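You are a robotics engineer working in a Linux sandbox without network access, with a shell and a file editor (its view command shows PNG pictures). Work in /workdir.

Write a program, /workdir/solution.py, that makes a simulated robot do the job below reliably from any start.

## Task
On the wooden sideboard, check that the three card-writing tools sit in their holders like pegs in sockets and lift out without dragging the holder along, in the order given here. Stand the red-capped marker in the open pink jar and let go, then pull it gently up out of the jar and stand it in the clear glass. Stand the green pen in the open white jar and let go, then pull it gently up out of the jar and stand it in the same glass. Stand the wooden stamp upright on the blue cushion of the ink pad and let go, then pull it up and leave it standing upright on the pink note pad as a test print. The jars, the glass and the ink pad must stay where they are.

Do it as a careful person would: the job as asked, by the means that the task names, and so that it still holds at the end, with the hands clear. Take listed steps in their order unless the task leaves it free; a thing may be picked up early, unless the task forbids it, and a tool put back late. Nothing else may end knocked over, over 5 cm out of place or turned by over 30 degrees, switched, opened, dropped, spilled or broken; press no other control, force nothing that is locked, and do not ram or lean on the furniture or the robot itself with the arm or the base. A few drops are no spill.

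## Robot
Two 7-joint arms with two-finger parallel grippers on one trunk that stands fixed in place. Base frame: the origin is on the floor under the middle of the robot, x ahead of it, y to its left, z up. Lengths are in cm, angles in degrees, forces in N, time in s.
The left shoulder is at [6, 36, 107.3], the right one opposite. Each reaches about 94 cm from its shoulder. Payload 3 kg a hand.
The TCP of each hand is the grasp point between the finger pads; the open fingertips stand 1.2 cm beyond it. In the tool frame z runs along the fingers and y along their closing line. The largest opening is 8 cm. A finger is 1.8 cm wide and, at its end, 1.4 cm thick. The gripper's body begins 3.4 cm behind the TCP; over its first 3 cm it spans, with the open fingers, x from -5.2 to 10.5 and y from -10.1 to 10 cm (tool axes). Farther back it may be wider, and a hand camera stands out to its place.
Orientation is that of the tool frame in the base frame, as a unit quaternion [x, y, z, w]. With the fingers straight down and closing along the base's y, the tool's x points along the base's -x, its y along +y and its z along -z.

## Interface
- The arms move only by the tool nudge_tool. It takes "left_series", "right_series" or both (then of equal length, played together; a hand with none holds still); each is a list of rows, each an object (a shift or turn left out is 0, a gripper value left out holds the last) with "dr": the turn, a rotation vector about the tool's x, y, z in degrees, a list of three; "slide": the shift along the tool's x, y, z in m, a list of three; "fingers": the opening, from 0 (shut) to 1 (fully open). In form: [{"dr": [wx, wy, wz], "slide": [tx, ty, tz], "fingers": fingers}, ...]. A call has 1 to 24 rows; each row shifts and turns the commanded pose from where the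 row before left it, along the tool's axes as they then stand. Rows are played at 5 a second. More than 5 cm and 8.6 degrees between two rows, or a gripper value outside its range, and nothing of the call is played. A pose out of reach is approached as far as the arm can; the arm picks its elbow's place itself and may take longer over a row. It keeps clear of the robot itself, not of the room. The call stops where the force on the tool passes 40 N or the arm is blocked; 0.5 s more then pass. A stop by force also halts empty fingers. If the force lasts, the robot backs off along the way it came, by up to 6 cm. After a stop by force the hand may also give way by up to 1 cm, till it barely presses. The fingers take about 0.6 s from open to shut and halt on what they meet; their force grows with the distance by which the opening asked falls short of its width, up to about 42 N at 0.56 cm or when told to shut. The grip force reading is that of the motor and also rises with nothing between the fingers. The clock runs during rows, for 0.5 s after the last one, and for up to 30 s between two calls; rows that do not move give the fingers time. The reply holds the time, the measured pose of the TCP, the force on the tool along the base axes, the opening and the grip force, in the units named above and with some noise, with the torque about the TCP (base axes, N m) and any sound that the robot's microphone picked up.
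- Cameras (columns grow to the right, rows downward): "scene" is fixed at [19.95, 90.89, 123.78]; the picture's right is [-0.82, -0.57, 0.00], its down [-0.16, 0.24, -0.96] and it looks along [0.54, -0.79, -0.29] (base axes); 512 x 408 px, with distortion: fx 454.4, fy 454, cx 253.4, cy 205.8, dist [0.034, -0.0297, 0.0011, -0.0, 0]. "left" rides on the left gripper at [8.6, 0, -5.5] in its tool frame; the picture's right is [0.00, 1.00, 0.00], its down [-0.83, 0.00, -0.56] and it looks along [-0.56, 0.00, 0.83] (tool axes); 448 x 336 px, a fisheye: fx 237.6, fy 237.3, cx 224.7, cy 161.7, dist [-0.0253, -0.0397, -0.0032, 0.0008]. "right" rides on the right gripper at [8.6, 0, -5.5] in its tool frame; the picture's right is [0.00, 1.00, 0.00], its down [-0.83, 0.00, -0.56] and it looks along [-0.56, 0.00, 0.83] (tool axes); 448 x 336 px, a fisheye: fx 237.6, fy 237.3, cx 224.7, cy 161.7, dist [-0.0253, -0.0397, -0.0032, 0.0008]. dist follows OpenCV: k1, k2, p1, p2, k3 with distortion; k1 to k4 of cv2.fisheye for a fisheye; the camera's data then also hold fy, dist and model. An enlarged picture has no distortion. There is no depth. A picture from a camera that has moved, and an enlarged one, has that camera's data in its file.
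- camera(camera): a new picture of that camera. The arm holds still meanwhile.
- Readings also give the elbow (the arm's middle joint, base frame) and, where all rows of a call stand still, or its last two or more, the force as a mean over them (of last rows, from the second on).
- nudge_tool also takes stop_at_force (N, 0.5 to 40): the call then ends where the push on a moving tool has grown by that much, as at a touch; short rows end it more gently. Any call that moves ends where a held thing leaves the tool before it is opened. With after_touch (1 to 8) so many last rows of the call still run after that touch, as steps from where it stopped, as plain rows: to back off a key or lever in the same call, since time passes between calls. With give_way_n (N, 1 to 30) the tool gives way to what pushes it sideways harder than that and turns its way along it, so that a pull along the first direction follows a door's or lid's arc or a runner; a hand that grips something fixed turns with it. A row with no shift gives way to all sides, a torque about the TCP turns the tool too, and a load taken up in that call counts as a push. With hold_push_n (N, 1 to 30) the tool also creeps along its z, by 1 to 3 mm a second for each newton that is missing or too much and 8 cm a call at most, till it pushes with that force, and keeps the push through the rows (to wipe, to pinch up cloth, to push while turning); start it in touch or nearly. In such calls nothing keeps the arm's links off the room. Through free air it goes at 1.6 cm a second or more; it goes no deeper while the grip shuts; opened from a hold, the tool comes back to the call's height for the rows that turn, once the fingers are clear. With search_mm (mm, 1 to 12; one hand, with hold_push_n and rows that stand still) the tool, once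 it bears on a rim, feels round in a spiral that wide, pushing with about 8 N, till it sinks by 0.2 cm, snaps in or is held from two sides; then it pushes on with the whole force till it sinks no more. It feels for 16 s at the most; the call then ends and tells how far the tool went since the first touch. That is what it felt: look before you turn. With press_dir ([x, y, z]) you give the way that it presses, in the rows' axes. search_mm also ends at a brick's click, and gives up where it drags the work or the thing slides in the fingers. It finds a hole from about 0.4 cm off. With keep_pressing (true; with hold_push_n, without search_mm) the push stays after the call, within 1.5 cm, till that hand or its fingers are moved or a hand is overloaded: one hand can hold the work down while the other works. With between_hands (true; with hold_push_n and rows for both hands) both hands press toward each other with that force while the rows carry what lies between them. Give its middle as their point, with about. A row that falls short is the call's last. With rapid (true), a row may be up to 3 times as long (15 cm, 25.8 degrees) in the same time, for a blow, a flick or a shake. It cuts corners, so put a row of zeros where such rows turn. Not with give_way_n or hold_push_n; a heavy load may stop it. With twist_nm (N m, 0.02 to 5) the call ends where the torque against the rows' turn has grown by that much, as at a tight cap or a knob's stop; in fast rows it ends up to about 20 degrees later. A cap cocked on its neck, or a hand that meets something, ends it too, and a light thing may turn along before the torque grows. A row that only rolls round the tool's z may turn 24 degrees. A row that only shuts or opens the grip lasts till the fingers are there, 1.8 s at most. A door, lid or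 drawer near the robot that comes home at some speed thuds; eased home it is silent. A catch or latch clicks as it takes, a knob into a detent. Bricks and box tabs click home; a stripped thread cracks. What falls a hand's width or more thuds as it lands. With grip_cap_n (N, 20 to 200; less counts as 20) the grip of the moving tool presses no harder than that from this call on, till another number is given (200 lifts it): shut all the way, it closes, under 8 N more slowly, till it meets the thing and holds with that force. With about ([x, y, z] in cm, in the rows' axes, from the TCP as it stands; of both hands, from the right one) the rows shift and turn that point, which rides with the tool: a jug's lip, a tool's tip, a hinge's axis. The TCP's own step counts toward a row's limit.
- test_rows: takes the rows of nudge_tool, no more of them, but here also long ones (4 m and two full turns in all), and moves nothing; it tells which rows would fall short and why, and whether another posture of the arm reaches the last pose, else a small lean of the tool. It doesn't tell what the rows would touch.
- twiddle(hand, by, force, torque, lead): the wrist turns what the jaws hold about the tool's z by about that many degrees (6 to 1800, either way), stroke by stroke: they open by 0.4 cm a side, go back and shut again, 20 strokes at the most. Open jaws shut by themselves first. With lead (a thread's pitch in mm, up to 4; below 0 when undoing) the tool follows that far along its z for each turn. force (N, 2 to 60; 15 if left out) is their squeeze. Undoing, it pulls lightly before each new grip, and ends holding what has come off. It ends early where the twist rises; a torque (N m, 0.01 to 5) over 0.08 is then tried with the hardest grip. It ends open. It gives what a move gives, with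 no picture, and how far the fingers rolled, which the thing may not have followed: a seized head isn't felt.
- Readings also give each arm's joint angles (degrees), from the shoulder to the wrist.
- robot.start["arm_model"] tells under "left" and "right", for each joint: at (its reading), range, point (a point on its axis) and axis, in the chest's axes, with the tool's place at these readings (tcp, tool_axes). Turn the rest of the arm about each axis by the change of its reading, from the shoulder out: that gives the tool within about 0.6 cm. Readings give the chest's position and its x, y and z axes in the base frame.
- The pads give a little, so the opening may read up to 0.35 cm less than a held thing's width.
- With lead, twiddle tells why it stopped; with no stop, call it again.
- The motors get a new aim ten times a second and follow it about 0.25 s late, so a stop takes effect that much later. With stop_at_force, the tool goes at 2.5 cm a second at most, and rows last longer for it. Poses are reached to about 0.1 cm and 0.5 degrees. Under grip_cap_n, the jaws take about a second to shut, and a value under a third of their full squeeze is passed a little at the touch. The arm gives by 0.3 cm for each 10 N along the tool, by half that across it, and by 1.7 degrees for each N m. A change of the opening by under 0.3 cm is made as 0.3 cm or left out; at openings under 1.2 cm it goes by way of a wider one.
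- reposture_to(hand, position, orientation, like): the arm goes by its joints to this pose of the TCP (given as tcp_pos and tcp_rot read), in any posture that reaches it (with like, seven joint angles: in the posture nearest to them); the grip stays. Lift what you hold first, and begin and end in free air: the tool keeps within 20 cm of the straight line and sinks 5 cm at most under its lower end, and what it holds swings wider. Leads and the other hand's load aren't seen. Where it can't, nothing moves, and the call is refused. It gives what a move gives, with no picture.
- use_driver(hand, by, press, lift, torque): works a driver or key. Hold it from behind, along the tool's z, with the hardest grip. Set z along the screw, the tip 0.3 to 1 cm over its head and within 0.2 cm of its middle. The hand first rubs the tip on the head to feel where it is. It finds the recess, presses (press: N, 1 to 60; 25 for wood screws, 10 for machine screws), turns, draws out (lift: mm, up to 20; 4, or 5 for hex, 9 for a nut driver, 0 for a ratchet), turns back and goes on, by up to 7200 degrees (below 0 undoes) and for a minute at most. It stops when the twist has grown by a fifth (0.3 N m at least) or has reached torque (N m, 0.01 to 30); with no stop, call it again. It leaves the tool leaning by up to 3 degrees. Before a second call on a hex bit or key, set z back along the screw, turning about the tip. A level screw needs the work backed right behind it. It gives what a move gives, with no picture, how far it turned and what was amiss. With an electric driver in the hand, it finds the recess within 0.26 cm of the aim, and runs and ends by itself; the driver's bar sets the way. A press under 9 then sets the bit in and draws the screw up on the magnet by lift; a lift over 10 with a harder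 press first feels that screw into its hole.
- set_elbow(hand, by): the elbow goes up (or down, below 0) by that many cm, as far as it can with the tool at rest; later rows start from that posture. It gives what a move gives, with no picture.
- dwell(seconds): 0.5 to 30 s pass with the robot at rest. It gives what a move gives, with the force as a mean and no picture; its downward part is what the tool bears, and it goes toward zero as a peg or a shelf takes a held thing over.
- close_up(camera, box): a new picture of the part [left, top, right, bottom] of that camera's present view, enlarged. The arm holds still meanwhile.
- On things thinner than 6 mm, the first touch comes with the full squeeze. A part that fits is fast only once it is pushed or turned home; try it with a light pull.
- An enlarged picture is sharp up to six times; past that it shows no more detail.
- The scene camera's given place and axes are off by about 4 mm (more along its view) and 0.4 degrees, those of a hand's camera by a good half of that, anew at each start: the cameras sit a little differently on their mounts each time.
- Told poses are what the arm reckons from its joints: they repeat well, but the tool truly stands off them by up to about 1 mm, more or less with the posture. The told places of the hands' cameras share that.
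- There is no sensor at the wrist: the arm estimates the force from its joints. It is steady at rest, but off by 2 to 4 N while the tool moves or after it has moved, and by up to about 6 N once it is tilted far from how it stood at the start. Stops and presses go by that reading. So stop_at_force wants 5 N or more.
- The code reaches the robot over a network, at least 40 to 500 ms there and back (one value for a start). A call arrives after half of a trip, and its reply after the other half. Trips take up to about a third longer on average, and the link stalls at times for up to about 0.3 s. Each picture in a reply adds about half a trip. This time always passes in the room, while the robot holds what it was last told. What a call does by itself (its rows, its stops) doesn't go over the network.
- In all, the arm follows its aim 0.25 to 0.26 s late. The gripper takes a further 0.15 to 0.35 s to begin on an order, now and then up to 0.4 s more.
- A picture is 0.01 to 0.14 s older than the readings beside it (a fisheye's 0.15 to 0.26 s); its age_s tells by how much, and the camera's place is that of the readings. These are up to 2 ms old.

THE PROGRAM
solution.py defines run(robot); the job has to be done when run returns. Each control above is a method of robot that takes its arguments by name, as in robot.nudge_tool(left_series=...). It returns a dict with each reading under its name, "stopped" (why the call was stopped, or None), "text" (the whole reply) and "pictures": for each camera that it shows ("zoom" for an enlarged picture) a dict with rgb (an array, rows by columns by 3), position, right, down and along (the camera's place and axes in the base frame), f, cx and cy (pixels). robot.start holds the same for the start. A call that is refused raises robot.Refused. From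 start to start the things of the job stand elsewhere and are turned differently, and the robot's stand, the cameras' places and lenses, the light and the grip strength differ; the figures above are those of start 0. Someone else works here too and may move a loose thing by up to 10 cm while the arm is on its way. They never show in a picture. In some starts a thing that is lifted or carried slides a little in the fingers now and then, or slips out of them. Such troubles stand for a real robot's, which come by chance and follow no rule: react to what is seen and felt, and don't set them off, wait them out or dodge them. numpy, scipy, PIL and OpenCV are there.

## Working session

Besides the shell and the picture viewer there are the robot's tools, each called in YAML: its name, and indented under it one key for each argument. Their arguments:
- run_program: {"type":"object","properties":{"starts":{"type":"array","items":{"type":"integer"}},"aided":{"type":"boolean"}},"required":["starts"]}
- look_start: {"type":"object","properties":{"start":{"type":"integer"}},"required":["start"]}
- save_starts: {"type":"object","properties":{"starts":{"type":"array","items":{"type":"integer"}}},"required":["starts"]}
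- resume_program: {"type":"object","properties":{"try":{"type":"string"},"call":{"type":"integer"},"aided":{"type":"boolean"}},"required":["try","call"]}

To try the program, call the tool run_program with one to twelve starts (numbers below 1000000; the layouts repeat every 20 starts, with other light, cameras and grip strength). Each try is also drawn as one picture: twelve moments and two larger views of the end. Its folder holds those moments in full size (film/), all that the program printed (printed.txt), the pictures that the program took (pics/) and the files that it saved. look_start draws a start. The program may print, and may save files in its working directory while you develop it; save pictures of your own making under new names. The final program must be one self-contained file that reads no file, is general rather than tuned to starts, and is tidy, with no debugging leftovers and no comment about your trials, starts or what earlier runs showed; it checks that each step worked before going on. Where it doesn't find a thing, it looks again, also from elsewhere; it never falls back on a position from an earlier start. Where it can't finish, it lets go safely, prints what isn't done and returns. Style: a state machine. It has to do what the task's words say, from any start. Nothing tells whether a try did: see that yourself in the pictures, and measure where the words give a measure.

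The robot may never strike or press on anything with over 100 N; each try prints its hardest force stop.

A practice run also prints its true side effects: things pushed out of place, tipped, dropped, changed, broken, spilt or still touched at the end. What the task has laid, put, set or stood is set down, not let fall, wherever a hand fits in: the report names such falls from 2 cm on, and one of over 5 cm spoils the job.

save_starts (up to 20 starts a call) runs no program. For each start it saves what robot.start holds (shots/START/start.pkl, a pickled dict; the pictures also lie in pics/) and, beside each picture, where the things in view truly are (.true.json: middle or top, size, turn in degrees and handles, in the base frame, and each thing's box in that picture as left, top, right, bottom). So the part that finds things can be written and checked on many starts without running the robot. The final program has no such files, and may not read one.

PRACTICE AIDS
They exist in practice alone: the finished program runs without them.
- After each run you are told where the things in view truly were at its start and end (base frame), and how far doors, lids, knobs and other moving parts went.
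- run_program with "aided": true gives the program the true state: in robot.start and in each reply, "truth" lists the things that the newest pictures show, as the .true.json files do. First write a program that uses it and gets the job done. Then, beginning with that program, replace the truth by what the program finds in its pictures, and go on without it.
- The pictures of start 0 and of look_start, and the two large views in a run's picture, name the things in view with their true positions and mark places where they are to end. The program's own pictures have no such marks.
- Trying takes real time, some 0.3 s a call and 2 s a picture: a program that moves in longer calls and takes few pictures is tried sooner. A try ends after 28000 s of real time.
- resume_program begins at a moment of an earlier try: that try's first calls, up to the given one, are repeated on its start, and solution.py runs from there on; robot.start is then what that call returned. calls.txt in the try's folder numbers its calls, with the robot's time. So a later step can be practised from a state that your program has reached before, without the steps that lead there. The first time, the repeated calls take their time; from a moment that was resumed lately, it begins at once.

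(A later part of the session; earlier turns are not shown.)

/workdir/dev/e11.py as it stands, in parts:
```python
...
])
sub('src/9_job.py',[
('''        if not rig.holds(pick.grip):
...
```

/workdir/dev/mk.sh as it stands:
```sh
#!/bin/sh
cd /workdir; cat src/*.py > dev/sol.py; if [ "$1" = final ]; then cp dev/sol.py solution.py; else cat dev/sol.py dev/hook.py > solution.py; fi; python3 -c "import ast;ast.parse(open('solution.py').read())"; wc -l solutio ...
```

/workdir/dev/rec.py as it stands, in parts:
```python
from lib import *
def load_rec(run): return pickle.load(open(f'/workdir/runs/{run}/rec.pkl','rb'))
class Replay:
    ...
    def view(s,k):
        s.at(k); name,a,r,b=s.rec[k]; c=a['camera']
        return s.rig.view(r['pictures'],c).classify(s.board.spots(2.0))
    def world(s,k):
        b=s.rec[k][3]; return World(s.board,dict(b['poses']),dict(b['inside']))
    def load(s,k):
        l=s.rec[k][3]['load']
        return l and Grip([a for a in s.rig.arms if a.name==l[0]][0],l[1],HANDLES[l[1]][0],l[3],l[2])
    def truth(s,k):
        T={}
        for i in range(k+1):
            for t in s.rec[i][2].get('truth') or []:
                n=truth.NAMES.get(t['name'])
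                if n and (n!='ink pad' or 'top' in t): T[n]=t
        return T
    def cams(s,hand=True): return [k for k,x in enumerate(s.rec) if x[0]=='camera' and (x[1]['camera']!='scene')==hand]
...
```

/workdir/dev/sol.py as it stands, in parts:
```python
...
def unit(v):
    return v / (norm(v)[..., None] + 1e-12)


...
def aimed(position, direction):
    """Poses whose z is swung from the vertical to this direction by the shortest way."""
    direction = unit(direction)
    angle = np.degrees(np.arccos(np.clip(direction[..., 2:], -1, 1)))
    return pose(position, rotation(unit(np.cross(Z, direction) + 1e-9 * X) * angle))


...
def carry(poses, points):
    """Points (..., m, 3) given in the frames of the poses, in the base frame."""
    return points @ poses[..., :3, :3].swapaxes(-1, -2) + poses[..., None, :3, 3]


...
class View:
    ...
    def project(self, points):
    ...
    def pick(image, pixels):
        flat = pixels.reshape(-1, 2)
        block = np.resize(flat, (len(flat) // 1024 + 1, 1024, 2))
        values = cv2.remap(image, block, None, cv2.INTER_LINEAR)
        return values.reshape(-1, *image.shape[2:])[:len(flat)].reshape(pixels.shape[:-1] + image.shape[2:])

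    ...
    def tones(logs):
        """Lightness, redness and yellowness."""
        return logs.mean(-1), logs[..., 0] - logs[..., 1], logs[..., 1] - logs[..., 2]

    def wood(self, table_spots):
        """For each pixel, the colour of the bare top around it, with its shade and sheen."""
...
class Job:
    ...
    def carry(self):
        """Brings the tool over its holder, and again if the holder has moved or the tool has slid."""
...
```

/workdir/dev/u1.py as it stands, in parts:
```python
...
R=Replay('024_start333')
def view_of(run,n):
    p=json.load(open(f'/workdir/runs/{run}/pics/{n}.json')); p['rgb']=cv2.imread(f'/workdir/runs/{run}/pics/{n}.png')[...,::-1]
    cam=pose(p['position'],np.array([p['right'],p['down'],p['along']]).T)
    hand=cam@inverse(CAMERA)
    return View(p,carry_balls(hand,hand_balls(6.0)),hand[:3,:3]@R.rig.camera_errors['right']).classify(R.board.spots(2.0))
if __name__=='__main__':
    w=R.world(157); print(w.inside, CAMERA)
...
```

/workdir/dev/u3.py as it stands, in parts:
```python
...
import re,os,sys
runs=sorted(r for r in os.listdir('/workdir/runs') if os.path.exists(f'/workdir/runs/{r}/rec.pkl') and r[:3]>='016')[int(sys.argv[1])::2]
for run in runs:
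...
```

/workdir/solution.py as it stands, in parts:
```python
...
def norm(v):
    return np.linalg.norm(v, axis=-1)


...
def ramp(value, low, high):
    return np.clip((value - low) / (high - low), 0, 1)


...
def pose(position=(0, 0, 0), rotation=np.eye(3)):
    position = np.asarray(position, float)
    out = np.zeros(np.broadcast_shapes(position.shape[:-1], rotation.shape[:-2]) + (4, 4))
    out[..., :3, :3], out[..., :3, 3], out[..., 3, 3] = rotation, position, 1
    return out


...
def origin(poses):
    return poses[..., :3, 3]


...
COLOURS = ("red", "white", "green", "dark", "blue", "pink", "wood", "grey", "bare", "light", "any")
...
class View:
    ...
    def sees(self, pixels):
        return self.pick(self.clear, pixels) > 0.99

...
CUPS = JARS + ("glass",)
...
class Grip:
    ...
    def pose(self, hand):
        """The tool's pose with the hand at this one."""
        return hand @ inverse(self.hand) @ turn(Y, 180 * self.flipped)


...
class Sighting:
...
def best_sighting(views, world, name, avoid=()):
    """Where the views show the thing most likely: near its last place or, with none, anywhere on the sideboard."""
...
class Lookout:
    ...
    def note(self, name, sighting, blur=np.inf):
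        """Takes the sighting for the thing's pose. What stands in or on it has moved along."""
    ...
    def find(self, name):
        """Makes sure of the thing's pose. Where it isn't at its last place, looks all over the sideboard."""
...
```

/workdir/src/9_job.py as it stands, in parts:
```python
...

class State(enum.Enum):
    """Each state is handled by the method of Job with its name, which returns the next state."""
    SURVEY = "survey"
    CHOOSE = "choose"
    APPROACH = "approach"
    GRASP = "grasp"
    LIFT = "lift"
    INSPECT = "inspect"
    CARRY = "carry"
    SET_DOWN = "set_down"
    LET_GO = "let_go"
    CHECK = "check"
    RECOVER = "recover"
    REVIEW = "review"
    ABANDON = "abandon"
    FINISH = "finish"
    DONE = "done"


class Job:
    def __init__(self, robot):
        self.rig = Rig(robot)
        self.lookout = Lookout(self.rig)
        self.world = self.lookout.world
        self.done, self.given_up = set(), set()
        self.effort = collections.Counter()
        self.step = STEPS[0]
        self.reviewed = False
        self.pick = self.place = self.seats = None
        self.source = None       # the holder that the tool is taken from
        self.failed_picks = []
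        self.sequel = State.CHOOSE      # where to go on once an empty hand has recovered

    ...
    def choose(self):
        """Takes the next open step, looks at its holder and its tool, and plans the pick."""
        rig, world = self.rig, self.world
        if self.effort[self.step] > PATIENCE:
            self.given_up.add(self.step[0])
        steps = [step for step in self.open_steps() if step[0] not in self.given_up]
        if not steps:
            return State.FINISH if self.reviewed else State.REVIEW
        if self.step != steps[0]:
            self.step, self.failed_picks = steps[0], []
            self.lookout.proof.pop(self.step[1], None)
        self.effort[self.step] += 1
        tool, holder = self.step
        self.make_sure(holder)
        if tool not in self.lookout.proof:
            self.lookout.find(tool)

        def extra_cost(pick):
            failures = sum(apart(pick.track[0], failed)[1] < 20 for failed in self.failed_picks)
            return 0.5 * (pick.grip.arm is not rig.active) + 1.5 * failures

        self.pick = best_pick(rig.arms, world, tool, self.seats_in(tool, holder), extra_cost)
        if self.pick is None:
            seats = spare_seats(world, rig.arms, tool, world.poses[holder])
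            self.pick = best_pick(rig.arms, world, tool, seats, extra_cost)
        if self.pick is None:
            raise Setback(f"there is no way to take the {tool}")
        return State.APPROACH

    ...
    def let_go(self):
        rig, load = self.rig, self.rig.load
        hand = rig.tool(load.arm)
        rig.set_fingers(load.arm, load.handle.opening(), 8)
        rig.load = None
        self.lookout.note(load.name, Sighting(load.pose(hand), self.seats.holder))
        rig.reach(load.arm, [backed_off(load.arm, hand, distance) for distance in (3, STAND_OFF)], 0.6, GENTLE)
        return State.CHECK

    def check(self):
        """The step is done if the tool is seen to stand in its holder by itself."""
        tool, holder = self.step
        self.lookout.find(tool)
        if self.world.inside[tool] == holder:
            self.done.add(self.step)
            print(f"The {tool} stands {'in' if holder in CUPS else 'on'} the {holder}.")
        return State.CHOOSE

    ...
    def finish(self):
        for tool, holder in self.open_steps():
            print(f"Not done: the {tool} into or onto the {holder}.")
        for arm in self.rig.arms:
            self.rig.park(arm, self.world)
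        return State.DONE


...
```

View /tmp/u.png

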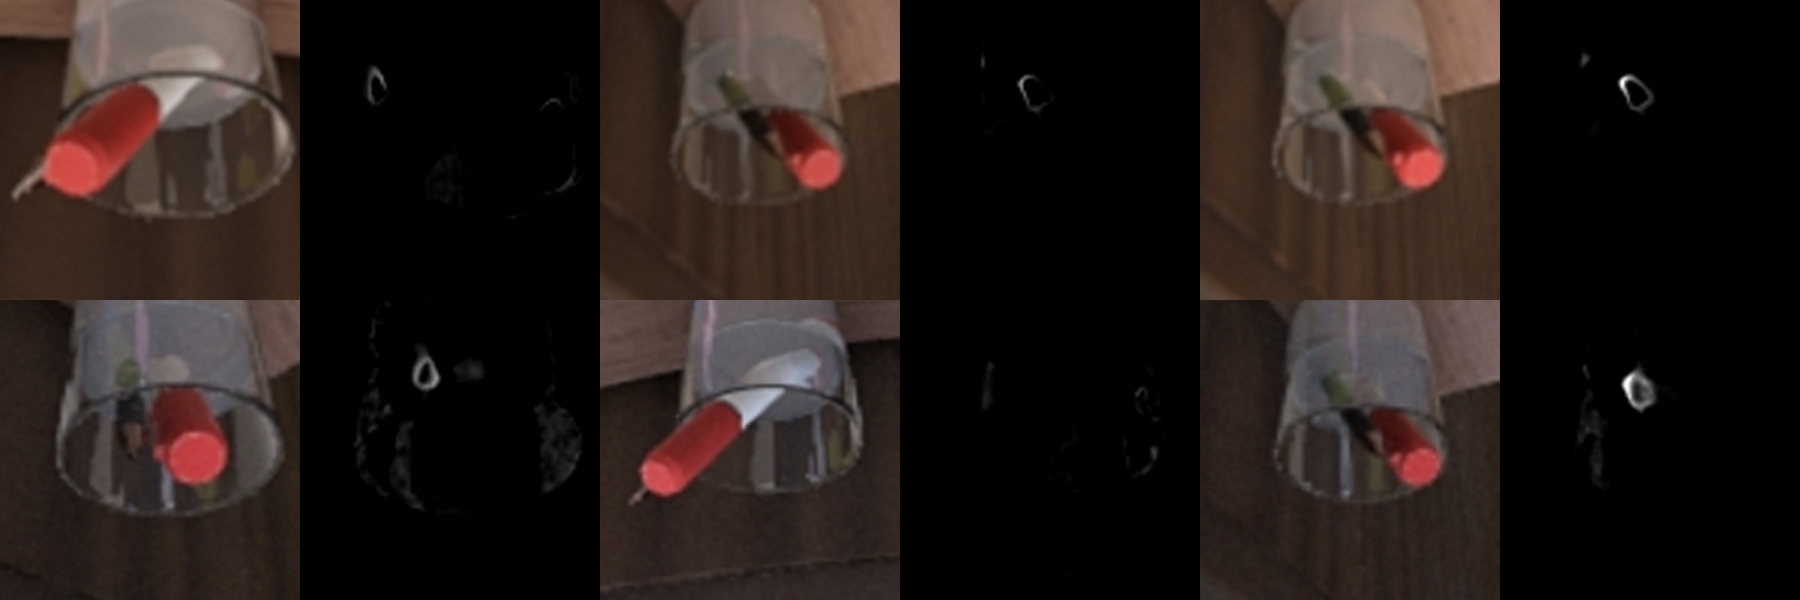

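View /tmp/m1.png

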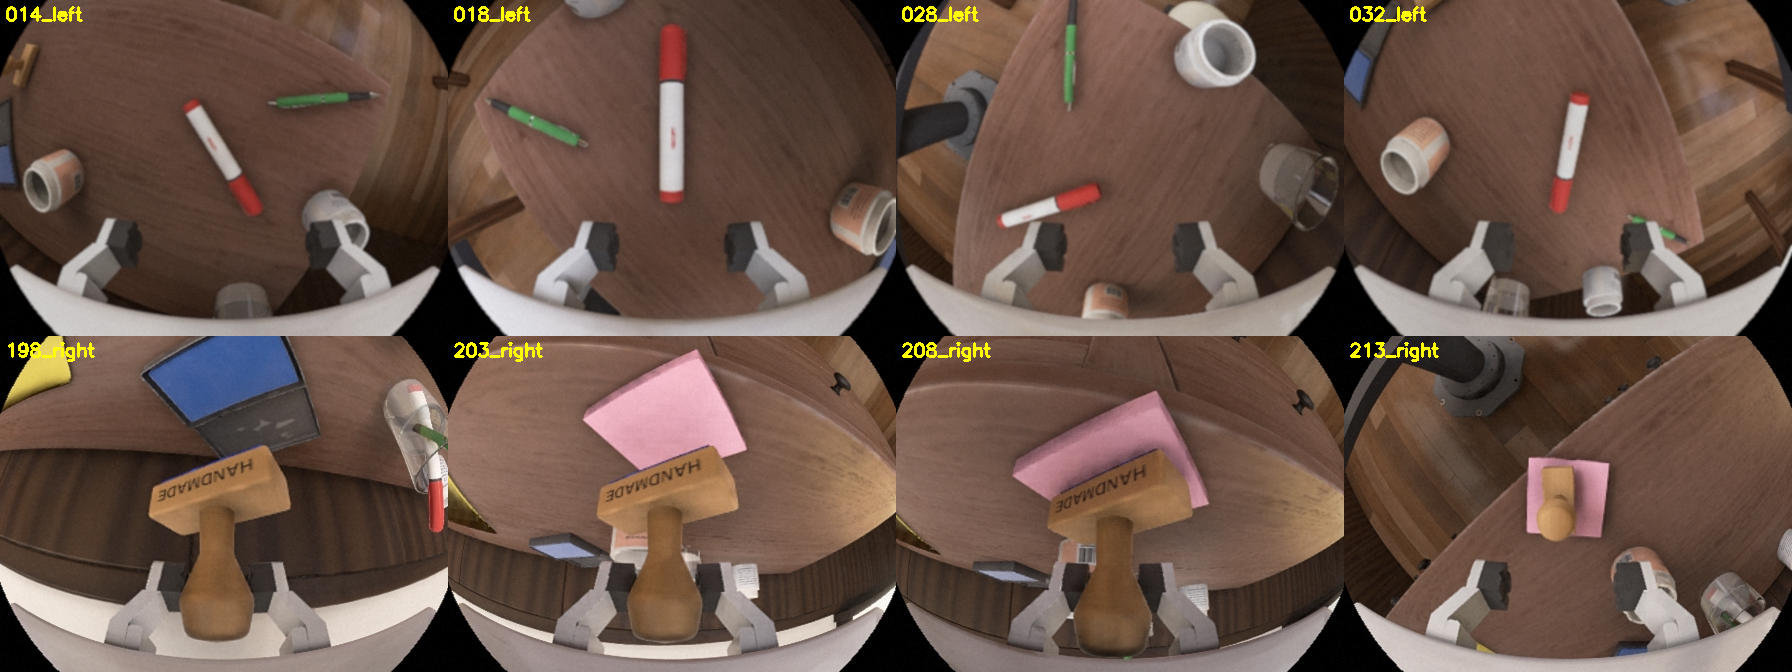

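```bash
cd /workdir/dev && export OMP_NUM_THREADS=1 && cat > u4.py <<'E'
from u1 import *
P=aimed(np.array([96.0,-43.0,89.1]),unit(np.array([-0.53,-0.1,0.84])))
spots=R.board.spots(2.0)
for run,n in (('025_start413',164),('025_start413',168),('021_start213',211),('021_start213',204),('023_start333',161),('023_start333',153)):
    v=view_of(run,f'{n}_right'); t=np.stack(v.tones(v.logs-v.wood(spots)),-1).astype(np.float32)
    pts=carry(P,np.outer(np.arange(-6,1,1.5),Z)); px=v.project(pts)
    print(run,n,'pen',[v.pick(t,p[None])[0].round(2).tolist() for p in px], v.pick(v.rgb,px[2:3]).round())
for run,n in (('021_start213',219),('021_start213',236)):
    v=view_of(run,f'{n}_right'); t=np.stack(v.tones(v.logs-v.wood(spots)),-1).astype(np.float32)
    px=np.float32([[150,120],[200,60],[170,90],[215,60]] if n==219 else [[290,170],[290,105],[150,150],[260,210]])
    print(run,n,'mailer',v.pick(t,px).round(2).tolist())
v=view_of('021_start213','188_right'); t=np.stack(v.tones(v.logs-v.wood(spots)),-1).astype(np.float32)
print('pen in hand',v.pick(t,np.float32([[229,150],[229,180]])).round(2).tolist())
E
python3 u4.py; grep -n '"pen": ' -B1 -A8 ../src/2_models.py | head -40
```

```text
025_start413 164 pen [[-0.029999999329447746, -0.18000000715255737, -0.10999999940395355], [-0.029999999329447746, -0.18000000715255737, -0.05000000074505806], [-0.4000000059604645, -0.15000000596046448, 0.11999999731779099], [-0.6000000238418579, -0.18000000715255737, 0.25999999046325684], [-0.6499999761581421, -0.18000000715255737, 0.2199999988079071]] [[72. 63. 46.]]
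025_start413 168 pen [[-0.03999999910593033, -0.18000000715255737, -0.12999999523162842], [-0.07999999821186066, -0.20000000298023224, -0.05000000074505806], [-0.5099999904632568, -0.2199999988079071, 0.15000000596046448], [-0.6299999952316284, -0.2199999988079071, 0.25999999046325684], [-0.6700000166893005, -0.1899999976158142, 0.25]] [[70. 66. 45.]]
021_start213 211 pen [[-0.05000000074505806, -0.20999999344348907, -0.11999999731779099], [-0.15000000596046448, -0.25, -0.05000000074505806], [-0.41999998688697815, -0.2800000011920929, 0.14000000059604645], [-0.49000000953674316, -0.30000001192092896, 0.25999999046325684], [-0.3700000047683716, -0.25, 0.20000000298023224]] [[53. 57. 46.]]
021_start213 204 pen [[0.2199999988079071, -0.12999999523162842, -0.10999999940395355], [-0.009999999776482582, -0.17000000178813934, 0.009999999776482582], [-0.05999999865889549, -0.1899999976158142, 0.14000000059604645], [-0.20000000298023224, -0.20999999344348907, 0.18000000715255737], [-0.2199999988079071, -0.15000000596046448, -0.019999999552965164]] [[86. 84. 70.]]
023_start333 161 pen [[0.3100000023841858, -0.20999999344348907, -0.07000000029802322], [0.36000001430511475, -0.20999999344348907, -0.03999999910593033], [0.3400000035762787, -0.20999999344348907, 0.019999999552965164], [0.3199999928474426, -0.27000001072883606, 0.07999999821186066], [0.1599999964237213, -0.3100000023841858, 0.23000000417232513]] [[97. 82. 62.]]
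023_start333 153 pen [[0.3799999952316284, -0.18000000715255737, -0.18000000715255737], [0.3799999952316284, -0.1899999976158142, -0.15000000596046448], [0.3499999940395355, -0.20999999344348907, -0.10999999940395355], [0.17000000178813934, -0.3100000023841858, 0.09000000357627869], [0.28999999165534973, -0.33000001311302185, 0.20000000298023224]] [[88. 77. 67.]]
021_start213 219 mailer [[0.2800000011920929, -0.11999999731779099, 0.6899999976158142], [-1.4199999570846558, -0.009999999776482582, 0.9800000190734863], [-0.3400000035762787, -0.12999999523162842, 0.7300000190734863], [-1.5399999618530273, 0.0, 1.0499999523162842]]
021_start213 236 mailer [[0.05999999865889549, -0.11999999731779099, 0.6899999976158142], [-1.309999942779541, -0.05999999865889549, 0.9599999785423279], [0.33000001311302185, -0.10000000149011612, 0.2199999988079071], [0.38999998569488525, -0.15000000596046448, 0.6499999761581421]]
pen in hand [[-0.5799999833106995, -0.7099999785423279, 0.36000001430511475], [-0.6399999856948853, -0.699999988079071, 0.3700000047683716]]
124-        ("red", Z * 4.4), [(0.9, -6.75, 6.75)], symmetry=360, restings=(aimed(Z * 0.9, X),)),
125:    "pen": Model(
126-        flanks("green", -6.0, 2.2, 0.5) + flanks("dark", 2.4, 5.4, 0.5) + flanks("any", 5.6, 6.6, 0.3, 0.15)
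127-        + end_face("green", -6.2, -1, 0.42) + band("green", 2.3, 1, 0.5) + band("dark", 5.5, 1, 0.4),
128-        ("green", Z * -3.0), [(0.5, -7.1, 7.1)], symmetry=360, restings=(aimed(Z * 0.5, X),)),
129-    "stamp": Model(
130-        block("wood", Z * 1.17, (3.1, 1.45, 0.85), 0.5) + flanks("wood", 2.9, 4.1, 0.74)
131-        + flanks("wood", 4.1, 6.0, 0.74, 1.42, 0.4) + dome("wood", 6.25, 1.42),
132-        ("wood", Z * 6.2), [(0.7, 0, 7.7), (1.42, 4.86, 7.7)], [(Z * 1.05, (3.1, 1.45, 1.05))], symmetry=360,
133-        restings=(pose(), aimed(Z * 1.45, X) @ turn(Z, 90), aimed(Z * 3.65, X - 0.38 * Z))),
```

```bash
cd /workdir && export OMP_NUM_THREADS=1 && cp solution.py dev/final_v3.py && cat > dev/u5.py <<'E'
from rec import *
import re,os,sys
G=COLOURS.index('green')
def variant(v,spots,k):
    v=copy.copy(v); light,red,yellow=v.tones(v.logs-v.wood(spots)); v.maps=v.maps.copy()
    g={0:ramp(-red-0.7*np.maximum(yellow,0),0.08,0.22)*ramp(yellow,-0.04,0.08),
       1:ramp(-red-0.7*np.maximum(yellow-0.2,0),0.1,0.22)*ramp(yellow,0,0.12)}[k]
    v.maps[G*v.rows:(G+1)*v.rows]=g; return v
if __name__=='__main__':
  runs=sorted(r for r in os.listdir('/workdir/runs') if os.path.exists(f'/workdir/runs/{r}/rec.pkl') and r[:3]>='016')[int(sys.argv[1])::2]
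  rng=np.random.default_rng(1); out=[]
  for run in runs:
    R=Replay(run); spots=R.board.spots(2.0)
    ks=[k for k in R.cams()+R.cams(False) if R.rec[k][3] and not R.rec[k][3]['load'] and 'glass' in R.rec[k][3]['poses']]
    for k in list(rng.choice(ks,12,replace=False)):
        t=R.truth(k).get('pen')
        if t is None: continue
        w=R.world(k); where=w.inside.get('pen'); w.poses.pop('pen',None); w.inside.pop('pen',None); v=R.view(k)
        row=[run,int(k),R.rec[k][1]['camera'],where,bool(v.sees(v.project(np.array([t['centre']],float)))[0])]
        for j in (0,1):
            s=best_sighting([variant(v,spots,j)],w,'pen'); row+=[float(s.score),float(norm(origin(s.pose)-t['centre']))]
        out.append(row)
    pickle.dump(out,open(f'/tmp/u5_{sys.argv[1]}.pkl','wb'))
E
cd dev; (python3 u5.py 0 > /tmp/u5a.txt 2>&1 &) ; timeout 570 python3 u5.py 1 > /tmp/u5b.txt 2>&1; cat /tmp/u5a.txt /tmp/u5b.txt; pgrep -f u5.py
```

```text
Traceback (most recent call last):
  File "/workdir/dev/u5.py", line 3, in <module>
    G=COLOURS.index('green')
      ^^^^^^^
NameError: name 'COLOURS' is not defined
10170
```

```bash
cd /workdir/dev && export OMP_NUM_THREADS=1; ps -o args= -p 10170; ls -la /tmp/u5_*.pkl; k=1; [ -s /tmp/u5a.txt ] && k=0; timeout 570 python3 u5.py $k; while pgrep -f u5.py >/dev/null; do sleep 3; done; cat > u6.py <<'E'
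import pickle,collections,numpy as np
rows=sum((pickle.load(open(f'/tmp/u5_{k}.pkl','rb')) for k in (0,1)),[])
for cam in ('hand','scene'):
  for where in (None,'white jar','glass'):
    rs=[r for r in rows if (r[2]=='scene')==(cam=='scene') and r[3]==where]
    print(cam,where,len(rs),'in view',sum(r[4] for r in rs),*[f"| right>.4 {sum(r[5+2*j]>.4 and r[6+2*j]<3.5 for r in rs)} >.6 {sum(r[5+2*j]>.6 and r[6+2*j]<3.5 for r in rs)} wrong>.4 {sum(r[5+2*j]>.4 and r[6+2*j]>=3.5 for r in rs)} >.6 {sum(r[5+2*j]>.6 and r[6+2*j]>=3.5 for r in rs)}" for j in (0,1)])
for r in rows:
    if (r[7]>.5 and r[8]>=3.5) or (r[5]>.5 and r[6]>=3.5): print(r[:5],np.round(r[5:],2))
E
python3 u6.py
```

```text
hand None 225 in view 134 | right>.4 126 >.6 123 wrong>.4 17 >.6 12 | right>.4 128 >.6 123 wrong>.4 21 >.6 12
hand white jar 68 in view 61 | right>.4 57 >.6 57 wrong>.4 4 >.6 3 | right>.4 58 >.6 58 wrong>.4 5 >.6 2
hand glass 206 in view 114 | right>.4 102 >.6 97 wrong>.4 14 >.6 7 | right>.4 96 >.6 95 wrong>.4 25 >.6 10
scene None 1 in view 1 | right>.4 0 >.6 0 wrong>.4 1 >.6 0 | right>.4 0 >.6 0 wrong>.4 0 >.6 0
scene white jar 0 in view 0 | right>.4 0 >.6 0 wrong>.4 0 >.6 0 | right>.4 0 >.6 0 wrong>.4 0 >.6 0
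scene glass 2 in view 2 | right>.4 2 >.6 2 wrong>.4 0 >.6 0 | right>.4 2 >.6 2 wrong>.4 0 >.6 0
['016_start72', 65, 'left', None, True] [1.21 4.34 1.19 4.34]
['016_start72', 141, 'left', 'glass', False] [ 0.3  69.44  0.59 71.47]
['016_start74', 189, 'left', 'glass', True] [0.61 9.32 0.63 0.34]
['016_start76', 304, 'left', 'glass', True] [ 0.84  0.84  0.85 17.14]
['016_start78', 139, 'left', 'glass', False] [ 0.31 73.33  0.58 72.91]
['016_start78', 69, 'left', None, True] [1.21 3.93 1.21 4.06]
['016_start80', 230, 'right', 'glass', False] [ 0.34 62.61  0.62 65.03]
['017_start73', 230, 'right', 'glass', True] [ 0.48  0.35  0.51 13.81]
['017_start80', 292, 'left', 'glass', False] [0.91 0.59 0.73 3.75]
['017_start87', 40, 'left', None, True] [1.15 4.73 1.12 4.81]
['017_start89', 11, 'left', None, True] [0.85 4.02 0.81 4.09]
['019_start100', 101, 'left', 'white jar', True] [ 0.88 21.76  0.78 11.55]
['019_start100', 7, 'left', None, True] [1.19 4.59 1.17 0.41]
['019_start103', 207, 'left', 'glass', True] [ 0.92 14.64  0.88 14.73]
['019_start103', 162, 'right', 'glass', False] [ 0.55 15.28  0.53 15.51]
['020_start114', 181, 'right', 'glass', False] [ 0.27 41.72  0.55 50.13]
['020_start114', 201, 'right', 'glass', False] [ 0.31 48.28  0.53 53.14]
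['020_start118', 43, 'left', None, False] [ 0.43 26.09  0.51 26.7 ]
['020_start118', 45, 'left', None, False] [ 0.34  2.77  0.67 52.65]
['016_start75', 57, 'left', None, True] [1.22 4.23 1.22 4.24]
['016_start77', 139, 'left', 'glass', False] [ 0.57 10.65  0.5  10.62]
['016_start77', 167, 'left', 'glass', True] [ 0.57 14.87  0.55 13.62]
['016_start79', 76, 'left', None, True] [1.22 4.19 1.22 4.22]
['016_start79', 104, 'left', 'white jar', False] [ 0.53 30.34  0.6  30.47]
['016_start86', 108, 'left', 'white jar', True] [ 0.7  12.93  1.15  0.24]
['016_start86', 196, 'left', 'glass', True] [ 0.9  17.16  0.82 17.2 ]
['017_start76', 144, 'left', 'glass', True] [0.55 7.81 0.51 7.8 ]
['017_start76', 138, 'left', 'glass', True] [ 0.71  1.52  0.67 10.68]
['017_start82', 143, 'left', 'glass', True] [ 0.75  3.19  0.77 27.53]
['017_start84', 47, 'left', None, True] [1.2  4.06 1.19 4.13]
['017_start84', 197, 'right', 'glass', True] [ 0.49  1.17  0.51 49.86]
['017_start88', 101, 'left', 'white jar', True] [ 0.89 20.11  0.83 12.92]
['017_start88', 10, 'left', None, False] [ 0.39 43.91  0.57 47.8 ]
['019_start101', 231, 'left', 'glass', True] [ 0.88 11.96  0.96 12.02]
['019_start105', 138, 'left', 'glass', False] [ 0.68 70.51  0.8  70.33]
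['019_start105', 194, 'left', 'glass', True] [ 0.79 15.29  1.15  0.23]
['020_start111', 16, 'left', None, True] [1.15 4.32 1.15 4.33]
['020_start115', 42, 'left', None, True] [1.22 4.37 1.22 4.39]
['020_start115', 209, 'left', 'glass', True] [ 0.72 12.11  0.88 14.41]
['020_start119', 35, 'left', None, True] [0.76 4.29 0.72 4.38]
['020_start123', 15, 'left', None, True] [1.19 4.53 1.19 4.56]
['024_start333', 210, 'right', 'glass', False] [ 0.24 27.95  0.57 69.92]ls: cannot access '/tmp/u5_*.pkl': No such file or directory
```

```bash
cd /workdir && python3 - <<'E'
p='src/9_job.py'
s=open(p).read()
def sub(a,b):
    global s
    assert s.count(a)==1,a
    s=s.replace(a,b)
sub('''        self.done, self.given_up = set(), set()
''','''        self.done, self.given_up = set(), set()
        self.unchecked = set()   # the steps whose tool was let go in its holder and hasn't been seen since
''')
sub('''        self.lookout.note(load.name, Sighting(load.pose(hand), self.seats.holder))
''','''        self.lookout.note(load.name, Sighting(load.pose(hand), self.seats.holder))
        self.unchecked.add((load.name, self.seats.holder))
''')
sub('''        self.lookout.find(tool)
        if self.world.inside[tool] == holder:
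''','''        self.lookout.find(tool)
        self.unchecked.discard(self.step)
        if self.world.inside[tool] == holder:
''')
sub('''            print(f"Not done: the {tool} into or onto the {holder}.")
''','''            if (tool, holder) in self.unchecked:
                print(f"Not confirmed: the {tool} was let go {place_words(holder)}, but can't be seen there.")
            else:
                print(f"Not done: standing the {tool} {place_words(holder)}.")
''')
sub('''            print(f"The {tool} stands {'in' if holder in CUPS else 'on'} the {holder}.")
''','''            print(f"The {tool} stands {place_words(holder)}.")
''')
sub('''class State(enum.Enum):''','''def place_words(holder):
    return f"{'in' if holder in CUPS else 'on'} the {holder}"


class State(enum.Enum):''')
open(p,'w').write(s)
E
dev/mk.sh final && python3 dev/lint.py | grep -v 'unused def'; awk 'length>120' solution.py; diff dev/final_v3.py solution.py; md5sum solution.py; cp solution.py dev/final_v4.py
```

```text
1900 solution.py
1616a1617,1620
> def place_words(holder):
>     return f"{'in' if holder in CUPS else 'on'} the {holder}"
> 
> 
1641a1646
>         self.unchecked = set()   # the steps whose tool was let go in its holder and hasn't been seen since
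1820a1826
>         self.unchecked.add((load.name, self.seats.holder))
1827a1834
>         self.unchecked.discard(self.step)
1830c1837
<             print(f"The {tool} stands {'in' if holder in CUPS else 'on'} the {holder}.")
---
>             print(f"The {tool} stands {place_words(holder)}.")
1883c1890,1893
<             print(f"Not done: the {tool} into or onto the {holder}.")
---
>             if (tool, holder) in self.unchecked:
>                 print(f"Not confirmed: the {tool} was let go {place_words(holder)}, but can't be seen there.")
>             else:
>                 print(f"Not done: standing the {tool} {place_words(holder)}.")
afb2348274040ca58b62ad65dd546c6b  solution.py
```

run_program:
  starts: [500,501,502,503,504,505,506,507,508,509]

```text
start 500: the program ran to its end; ended at 493 s after 205 calls; force stops 0; side effects: none; picture: runs/026_start500/film.png
truly, at the start (base frame, cm): marker pen middle [56.0, 34.7, 82.9], turned 101.0 degrees; empty salts jar middle [88.8, 19.4, 85.4], turned 93.0 degrees; water glass middle [92.8, 32.9, 86.6], turned -20.0 degrees; pen middle [67.7, 31.7, 82.5], turned 33.0 degrees; empty lotion jar middle [80.1, 50.7, 85.4], turned 22.0 degrees; rubber stamp middle [64.1, 16.4, 85.8], turned -149.0 degrees; ink pad top [75.1, -4.9, 83.4], turned -18.0 degrees; sticky notes middle [61.6, 3.8, 82.5], turned 100.0 degrees; ink pad middle [76.2, -1.5, 82.8], turned -18.0 degrees
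truly, at the end (base frame, cm): marker pen middle [91.5, 33.2, 89.1], turned 153.0 degrees; empty salts jar middle [88.9, 19.5, 85.4], turned 95.0 degrees; water glass middle [92.8, 32.9, 86.6], turned -20.0 degrees; pen middle [94.2, 32.6, 89.0], turned 125.0 degrees; empty lotion jar middle [79.9, 50.6, 85.4], turned 24.0 degrees; rubber stamp middle [61.2, 3.7, 86.8], turned 11.0 degrees; ink pad top [75.1, -4.9, 83.4], turned -18.0 degrees; sticky notes middle [61.6, 3.8, 82.5], turned 100.0 degrees; ink pad middle [76.2, -1.5, 82.8], turned -18.0 degrees
truly, parts that move: top left sideboard drawer slides from 0 (shut) to 328 (open) mm: 0 at the start, 0 to 0 on the way, 0 at the end; middle left sideboard drawer slides from 0 (shut) to 328 (open) mm: 0 at the start, 0 to 0 on the way, 0 at the end
The marker stands in the pink jar.
The marker lifted out, and the pink jar stayed in its place.
The marker stands in the glass.
The pen stands in the white jar.
The pen lifted out, and the white jar stayed in its place.
The pen stands in the glass.
The stamp stands on the ink pad.
The stamp lifted out, and the ink pad stayed in its place.
The stamp stands on the note pad.

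start 501: the program ran to its end; ended at 473 s after 198 calls; force stops 0; side effects: none; picture: runs/026_start501/film.png
truly, at the start (base frame, cm): marker pen middle [65.8, 32.5, 82.9], turned 68.0 degrees; empty salts jar middle [74.6, 37.5, 85.4], turned -151.0 degrees; water glass middle [91.3, 23.2, 86.6], turned -132.0 degrees; pen middle [65.2, 49.5, 82.5], turned 145.0 degrees; empty lotion jar middle [86.2, 49.0, 85.4], turned 136.0 degrees; rubber stamp middle [72.3, -2.0, 85.8], turned 176.0 degrees; ink pad top [77.2, 11.4, 83.4], turned 99.0 degrees; sticky notes middle [59.0, 17.9, 82.5], turned -86.0 degrees; ink pad middle [73.6, 10.8, 82.8], turned 99.0 degrees
truly, at the end (base frame, cm): marker pen middle [90.4, 23.8, 89.2], turned -31.0 degrees; empty salts jar middle [74.6, 37.5, 85.4], turned -150.0 degrees; water glass middle [91.3, 23.2, 86.6], turned -132.0 degrees; pen middle [93.2, 22.2, 89.2], turned 22.0 degrees; empty lotion jar middle [86.2, 49.1, 85.4], turned 136.0 degrees; rubber stamp middle [59.5, 18.0, 86.8], turned 6.0 degrees; ink pad top [77.2, 11.4, 83.4], turned 99.0 degrees; sticky notes middle [59.0, 17.9, 82.5], turned -86.0 degrees; ink pad middle [73.6, 10.8, 82.8], turned 99.0 degrees
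truly, parts that move: top left sideboard drawer slides from 0 (shut) to 328 (open) mm: 0 at the start, 0 to 0 on the way, 0 at the end; middle left sideboard drawer slides from 0 (shut) to 328 (open) mm: 0 at the start, 0 to 0 on the way, 0 at the end
The marker stands in the pink jar.
The marker lifted out, and the pink jar stayed in its place.
The marker stands in the glass.
The pen stands in the white jar.
The pen lifted out, and the white jar stayed in its place.
The pen stands in the glass.
The stamp stands on the ink pad.
The stamp lifted out, and the ink pad stayed in its place.
The stamp stands on the note pad.

start 502: the program ran to its end; ended at 392 s after 200 calls; force stops 0; side effects: none; picture: runs/026_start502/film.png
truly, at the start (base frame, cm): marker pen middle [66.3, 30.3, 82.9], turned 13.0 degrees; empty salts jar middle [74.3, 21.6, 85.4], turned 104.0 degrees; water glass middle [92.6, 37.7, 86.6], turned 179.0 degrees; pen middle [65.5, 44.8, 82.5], turned -163.0 degrees; empty lotion jar middle [90.2, 49.2, 85.4], turned -50.0 degrees; rubber stamp middle [55.7, -6.2, 85.8], turned 172.0 degrees; ink pad top [88.6, 6.3, 83.4], turned 164.0 degrees; sticky notes middle [58.9, 15.8, 82.5], turned -54.0 degrees; ink pad middle [87.6, 2.8, 82.8], turned 164.0 degrees
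truly, at the end (base frame, cm): marker pen middle [91.4, 37.4, 89.2], turned 27.0 degrees; empty salts jar middle [74.3, 21.6, 85.4], turned 104.0 degrees; water glass middle [92.6, 37.7, 86.6], turned 179.0 degrees; pen middle [92.7, 37.0, 89.8], turned -39.0 degrees; empty lotion jar middle [90.3, 49.1, 85.4], turned -50.0 degrees; rubber stamp middle [58.7, 15.7, 86.8], turned 38.0 degrees; ink pad top [88.6, 6.3, 83.4], turned 164.0 degrees; sticky notes middle [58.9, 15.8, 82.5], turned -54.0 degrees; ink pad middle [87.6, 2.8, 82.8], turned 164.0 degrees
truly, parts that move: top left sideboard drawer slides from 0 (shut) to 328 (open) mm: 0 at the start, 0 to 0 on the way, 0 at the end; middle left sideboard drawer slides from 0 (shut) to 328 (open) mm: 0 at the start, 0 to 0 on the way, 0 at the end; sideboard door turns from 0 (shut) to 108 (open) degrees: 0 at the start, 0 to 0 on the way, 0 at the end
The marker stands in the pink jar.
The marker lifted out, and the pink jar stayed in its place.
The marker stands in the glass.
The pen stands in the white jar.
The pen lifted out, and the white jar stayed in its place.
The pen stands in the glass.
The stamp stands on the ink pad.
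The stamp lifted out, and the ink pad stayed in its place.
The stamp stands on the note pad.

start 503: the program ran to its end; ended at 470 s after 203 calls; force stops 0; side effects: none; picture: runs/026_start503/film.png
truly, at the start (base frame, cm): marker pen middle [64.3, 16.5, 82.9], turned 105.0 degrees; empty salts jar middle [76.3, 14.0, 85.4], turned 16.0 degrees; water glass middle [75.7, 29.6, 86.6], turned 51.0 degrees; pen middle [59.7, 35.9, 82.5], turned -131.0 degrees; empty lotion jar middle [79.9, 41.5, 85.4], turned 49.0 degrees; rubber stamp middle [55.8, -25.1, 85.8], turned -12.0 degrees; ink pad top [83.3, 0.0, 83.4], turned -77.0 degrees; sticky notes middle [67.0, -0.1, 82.5], turned 148.0 degrees; ink pad middle [86.8, 0.8, 82.8], turned -77.0 degrees; narrow bubble mailer middle [75.4, -22.0, 82.3]
truly, at the end (base frame, cm): marker pen middle [74.6, 29.2, 89.2], turned -154.0 degrees; empty salts jar middle [76.1, 13.9, 85.4], turned 16.0 degrees; water glass middle [75.7, 29.6, 86.6], turned 51.0 degrees; pen middle [75.6, 30.2, 89.8], turned 104.0 degrees; empty lotion jar middle [79.8, 41.4, 85.4], turned 50.0 degrees; rubber stamp middle [67.0, -0.2, 86.8], turned -122.0 degrees; ink pad top [83.3, -0.1, 83.4], turned -77.0 degrees; sticky notes middle [67.0, -0.1, 82.5], turned 148.0 degrees; ink pad middle [86.8, 0.8, 82.8], turned -77.0 degrees
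truly, parts that move: top left sideboard drawer slides from 0 (shut) to 328 (open) mm: 0 at the start, 0 to 0 on the way, 0 at the end; middle left sideboard drawer slides from 0 (shut) to 328 (open) mm: 0 at the start, 0 to 0 on the way, 0 at the end; top middle sideboard drawer slides from 0 (shut) to 328 (open) mm: 0 at the start, 0 to 0 on the way, 0 at the end
The marker stands in the pink jar.
The marker lifted out, and the pink jar stayed in its place.
The marker stands in the glass.
The pen stands in the white jar.
The pen lifted out, and the white jar stayed in its place.
The pen stands in the glass.
The stamp stands on the ink pad.
The stamp lifted out, and the ink pad stayed in its place.
The stamp stands on the note pad.

start 504: the program ran to its end; ended at 502 s after 231 calls; force stops 0; side effects: none; picture: runs/026_start504/film.png
truly, at the start (base frame, cm): marker pen middle [56.4, 8.4, 82.9], turned 75.0 degrees; empty salts jar middle [77.4, 28.1, 85.4], turned -114.0 degrees; water glass middle [60.5, 24.8, 86.6], turned 5.0 degrees; pen middle [73.2, 45.0, 82.5], turned 16.0 degrees; empty lotion jar middle [82.5, 12.7, 85.4], turned -16.0 degrees; rubber stamp middle [55.5, -16.6, 85.8], turned -179.0 degrees; ink pad top [87.8, -6.1, 83.4], turned 15.0 degrees; sticky notes middle [62.2, -4.7, 82.5], turned -86.0 degrees; ink pad middle [86.9, -2.6, 82.8], turned 15.0 degrees; narrow bubble mailer middle [75.4, -27.0, 82.3]
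truly, at the end (base frame, cm): marker pen middle [60.0, 23.5, 89.1], turned 89.0 degrees; empty salts jar middle [77.2, 27.8, 85.4], turned -113.0 degrees; water glass middle [60.5, 24.8, 86.6], turned 5.0 degrees; pen middle [60.9, 26.2, 89.0], turned -63.0 degrees; empty lotion jar middle [82.5, 12.6, 85.4], turned -15.0 degrees; rubber stamp middle [62.0, -5.1, 86.8], turned 4.0 degrees; ink pad top [87.8, -6.1, 83.4], turned 15.0 degrees; sticky notes middle [62.2, -4.7, 82.5], turned -86.0 degrees; ink pad middle [86.9, -2.6, 82.8], turned 15.0 degrees
truly, parts that move: top left sideboard drawer slides from 0 (shut) to 328 (open) mm: 0 at the start, 0 to 0 on the way, 0 at the end; sideboard door turns from 0 (shut) to 108 (open) degrees: 0 at the start, 0 to 0 on the way, 0 at the end; top middle sideboard drawer slides from 0 (shut) to 328 (open) mm: 0 at the start, 0 to 0 on the way, 0 at the end
The marker stands in the pink jar.
The marker lifted out, and the pink jar stayed in its place.
The marker stands in the glass.
lift: the left hand ended 6.2 cm and 0 degrees short (stopped in row 7 (left hand): the held thing left the tool; the commanded pose is now the measured one)
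The pen stands in the white jar.
The pen lifted out, and the white jar stayed in its place.
The pen stands in the glass.
lift: the right hand ended 5.0 cm and 0 degrees short (stopped in row 9 (right hand): the held thing left the tool; the commanded pose is now the measured one)
The stamp stands on the ink pad.
The stamp lifted out, and the ink pad stayed in its place.
The stamp stands on the note pad.

start 505: the program ran to its end; ended at 392 s after 191 calls; force stops 0; side effects: none; picture: runs/026_start505/film.png
truly, at the start (base frame, cm): marker pen middle [64.6, 15.3, 82.9], turned 107.0 degrees; empty salts jar middle [93.6, 9.3, 85.4], turned -95.0 degrees; water glass middle [76.9, 41.8, 86.6], turned -16.0 degrees; pen middle [56.6, 20.1, 82.5], turned -74.0 degrees; empty lotion jar middle [79.6, 20.3, 85.4], turned 109.0 degrees; rubber stamp middle [67.6, -12.6, 85.8], turned -65.0 degrees; ink pad top [82.3, 5.5, 83.4], turned -180.0 degrees; sticky notes middle [60.7, -0.5, 82.5], turned 143.0 degrees; ink pad middle [82.3, 1.9, 82.8], turned -180.0 degrees; narrow bubble mailer middle [75.4, -27.0, 82.3]
truly, at the end (base frame, cm): marker pen middle [76.6, 40.6, 89.1], turned -92.0 degrees; empty salts jar middle [93.6, 9.3, 85.4], turned -95.0 degrees; water glass middle [76.9, 41.8, 86.6], turned -16.0 degrees; pen middle [76.7, 43.8, 89.2], turned -27.0 degrees; empty lotion jar middle [79.5, 20.3, 85.4], turned 109.0 degrees; rubber stamp middle [60.4, -0.7, 86.8], turned 54.0 degrees; ink pad top [82.3, 5.5, 83.4], turned -180.0 degrees; sticky notes middle [60.7, -0.5, 82.5], turned 143.0 degrees; ink pad middle [82.3, 1.9, 82.8], turned -180.0 degrees
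truly, parts that move: top left sideboard drawer slides from 0 (shut) to 328 (open) mm: 0 at the start, 0 to 0 on the way, 0 at the end
The marker stands in the pink jar.
The marker lifted out, and the pink jar stayed in its place.
The marker stands in the glass.
The pen stands in the white jar.
The pen lifted out, and the white jar stayed in its place.
The pen stands in the glass.
The stamp stands on the ink pad.
The stamp lifted out, and the ink pad stayed in its place.
The stamp stands on the note pad.

start 506: the program ran to its end; ended at 447 s after 194 calls; force stops 0; side effects: none; picture: runs/026_start506/film.png
truly, at the start (base frame, cm): marker pen middle [60.2, 33.1, 82.9], turned -75.0 degrees; empty salts jar middle [94.3, 36.5, 85.4], turned -58.0 degrees; water glass middle [91.7, 17.5, 86.6], turned 166.0 degrees; pen middle [74.1, 47.1, 82.5], turned 139.0 degrees; empty lotion jar middle [87.3, 27.1, 85.4], turned 6.0 degrees; rubber stamp middle [77.3, -9.9, 85.8], turned 103.0 degrees; ink pad top [90.1, 0.0, 83.4], turned -80.0 degrees; sticky notes middle [73.4, 15.2, 82.5], turned 135.0 degrees; ink pad middle [93.7, 0.6, 82.8], turned -80.0 degrees
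truly, at the end (base frame, cm): marker pen middle [92.5, 16.1, 89.2], turned -19.0 degrees; empty salts jar middle [94.3, 36.5, 85.4], turned -58.0 degrees; water glass middle [91.7, 17.5, 86.6], turned 166.0 degrees; pen middle [90.5, 18.0, 88.8], turned -7.0 degrees; empty lotion jar middle [87.3, 27.1, 85.4], turned 6.0 degrees; rubber stamp middle [73.4, 15.1, 86.8], turned 35.0 degrees; ink pad top [90.1, 0.0, 83.4], turned -81.0 degrees; sticky notes middle [73.4, 15.2, 82.5], turned 135.0 degrees; ink pad middle [93.7, 0.6, 82.8], turned -81.0 degrees
truly, parts that move: top left sideboard drawer slides from 0 (shut) to 328 (open) mm: 0 at the start, 0 to 0 on the way, 0 at the end
The marker stands in the pink jar.
The marker lifted out, and the pink jar stayed in its place.
The marker stands in the glass.
The pen stands in the white jar.
The pen lifted out, and the white jar stayed in its place.
The pen stands in the glass.
The stamp stands on the ink pad.
The stamp lifted out, and the ink pad stayed in its place.
The stamp stands on the note pad.

start 507: the program ran to its end; ended at 476 s after 200 calls; force stops 0; side effects: none; picture: runs/026_start507/film.png
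truly, at the start (base frame, cm): marker pen middle [57.6, 12.9, 82.9], turned 96.0 degrees; empty salts jar middle [65.0, 12.9, 85.4], turned -18.0 degrees; water glass middle [85.4, 39.3, 86.6], turned 55.0 degrees; pen middle [56.6, 41.6, 82.5], turned -84.0 degrees; empty lotion jar middle [70.9, 43.7, 85.4], turned 99.0 degrees; rubber stamp middle [56.2, -35.8, 85.8], turned -8.0 degrees; ink pad top [78.8, -1.6, 83.4], turned 76.0 degrees; sticky notes middle [56.5, -9.1, 82.5], turned -107.0 degrees; ink pad middle [75.3, -0.7, 82.8], turned 76.0 degrees
truly, at the end (base frame, cm): marker pen middle [84.5, 38.8, 89.2], turned -151.0 degrees; empty salts jar middle [65.0, 12.9, 85.4], turned -18.0 degrees; water glass middle [85.4, 39.3, 86.6], turned 55.0 degrees; pen middle [83.5, 39.9, 89.0], turned 31.0 degrees; empty lotion jar middle [70.8, 43.6, 85.4], turned 99.0 degrees; rubber stamp middle [56.0, -9.1, 86.8], turned -106.0 degrees; ink pad top [78.8, -1.7, 83.4], turned 76.0 degrees; sticky notes middle [56.5, -9.1, 82.5], turned -107.0 degrees; ink pad middle [75.3, -0.8, 82.8], turned 76.0 degrees
truly, parts that move: top left sideboard drawer slides from 0 (shut) to 328 (open) mm: 0 at the start, 0 to 0 on the way, 0 at the end; top middle sideboard drawer slides from 0 (shut) to 328 (open) mm: 0 at the start, 0 to 0 on the way, 0 at the end
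The marker stands in the pink jar.
The marker lifted out, and the pink jar stayed in its place.
The marker stands in the glass.
The pen stands in the white jar.
The pen lifted out, and the white jar stayed in its place.
The pen stands in the glass.
The stamp stands on the ink pad.
The stamp lifted out, and the ink pad stayed in its place.
The stamp stands on the note pad.

start 508: the program ran to its end; ended at 420 s after 197 calls; force stops 0; side effects: none; picture: runs/026_start508/film.png
truly, at the start (base frame, cm): marker pen middle [54.4, 28.7, 82.9], turned 92.0 degrees; empty salts jar middle [83.0, 48.3, 85.4], turned -5.0 degrees; water glass middle [87.8, 21.1, 86.6], turned 96.0 degrees; pen middle [59.5, 43.5, 82.5], turned 32.0 degrees; empty lotion jar middle [76.8, 35.5, 85.4], turned -5.0 degrees; rubber stamp middle [57.2, 3.2, 85.8], turned 122.0 degrees; ink pad top [78.5, -4.4, 83.4], turned -46.0 degrees; sticky notes middle [76.1, 24.1, 82.5], turned -103.0 degrees; ink pad middle [81.1, -1.9, 82.8], turned -46.0 degrees
truly, at the end (base frame, cm): marker pen middle [87.9, 19.9, 89.1], turned -85.0 degrees; empty salts jar middle [82.8, 48.2, 85.4], turned -4.0 degrees; water glass middle [87.8, 21.1, 86.6], turned 96.0 degrees; pen middle [87.7, 22.9, 89.1], turned -136.0 degrees; empty lotion jar middle [76.9, 35.4, 85.4], turned -5.0 degrees; rubber stamp middle [75.9, 24.2, 86.8], turned -19.0 degrees; ink pad top [78.5, -4.4, 83.4], turned -46.0 degrees; sticky notes middle [76.1, 24.1, 82.5], turned -103.0 degrees; ink pad middle [81.1, -1.9, 82.8], turned -46.0 degrees
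truly, parts that move: top left sideboard drawer slides from 0 (shut) to 328 (open) mm: 0 at the start, 0 to 0 on the way, 0 at the end
The marker stands in the pink jar.
The marker lifted out, and the pink jar stayed in its place.
The marker stands in the glass.
The pen stands in the white jar.
The pen lifted out, and the white jar stayed in its place.
The pen stands in the glass.
The stamp stands on the ink pad.
The stamp lifted out, and the ink pad stayed in its place.
The stamp stands on the note pad.

start 509: the program ran to its end; ended at 427 s after 192 calls; force stops 0; side effects: none; picture: runs/026_start509/film.png
truly, at the start (base frame, cm): marker pen middle [57.7, 29.9, 82.9], turned -118.0 degrees; empty salts jar middle [66.4, 25.8, 85.4], turned -174.0 degrees; water glass middle [82.6, 26.3, 86.6], turned 79.0 degrees; pen middle [79.6, 52.7, 82.5], turned -51.0 degrees; empty lotion jar middle [66.8, 44.4, 85.4], turned -120.0 degrees; rubber stamp middle [77.2, -6.0, 85.8], turned 15.0 degrees; ink pad top [83.0, 12.3, 83.4], turned -121.0 degrees; sticky notes middle [60.3, 4.4, 82.5], turned -162.0 degrees; ink pad middle [86.1, 10.4, 82.8], turned -121.0 degrees
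truly, at the end (base frame, cm): marker pen middle [82.0, 27.4, 89.1], turned 100.0 degrees; empty salts jar middle [66.5, 25.5, 85.4], turned -175.0 degrees; water glass middle [82.6, 26.3, 86.6], turned 79.0 degrees; pen middle [82.7, 24.6, 89.1], turned 43.0 degrees; empty lotion jar middle [66.7, 44.3, 85.4], turned -119.0 degrees; rubber stamp middle [60.8, 4.6, 86.8], turned -71.0 degrees; ink pad top [83.0, 12.3, 83.4], turned -121.0 degrees; sticky notes middle [60.3, 4.4, 82.5], turned -162.0 degrees; ink pad middle [86.1, 10.5, 82.8], turned -121.0 degrees
truly, parts that move: top left sideboard drawer slides from 0 (shut) to 328 (open) mm: 0 at the start, 0 to 0 on the way, 0 at the end
The marker stands in the pink jar.
The marker lifted out, and the pink jar stayed in its place.
The marker stands in the glass.
The pen stands in the white jar.
The pen lifted out, and the white jar stayed in its place.
The pen stands in the glass.
The stamp stands on the ink pad.
The stamp lifted out, and the ink pad stayed in its place.
The stamp stands on the note pad.
```

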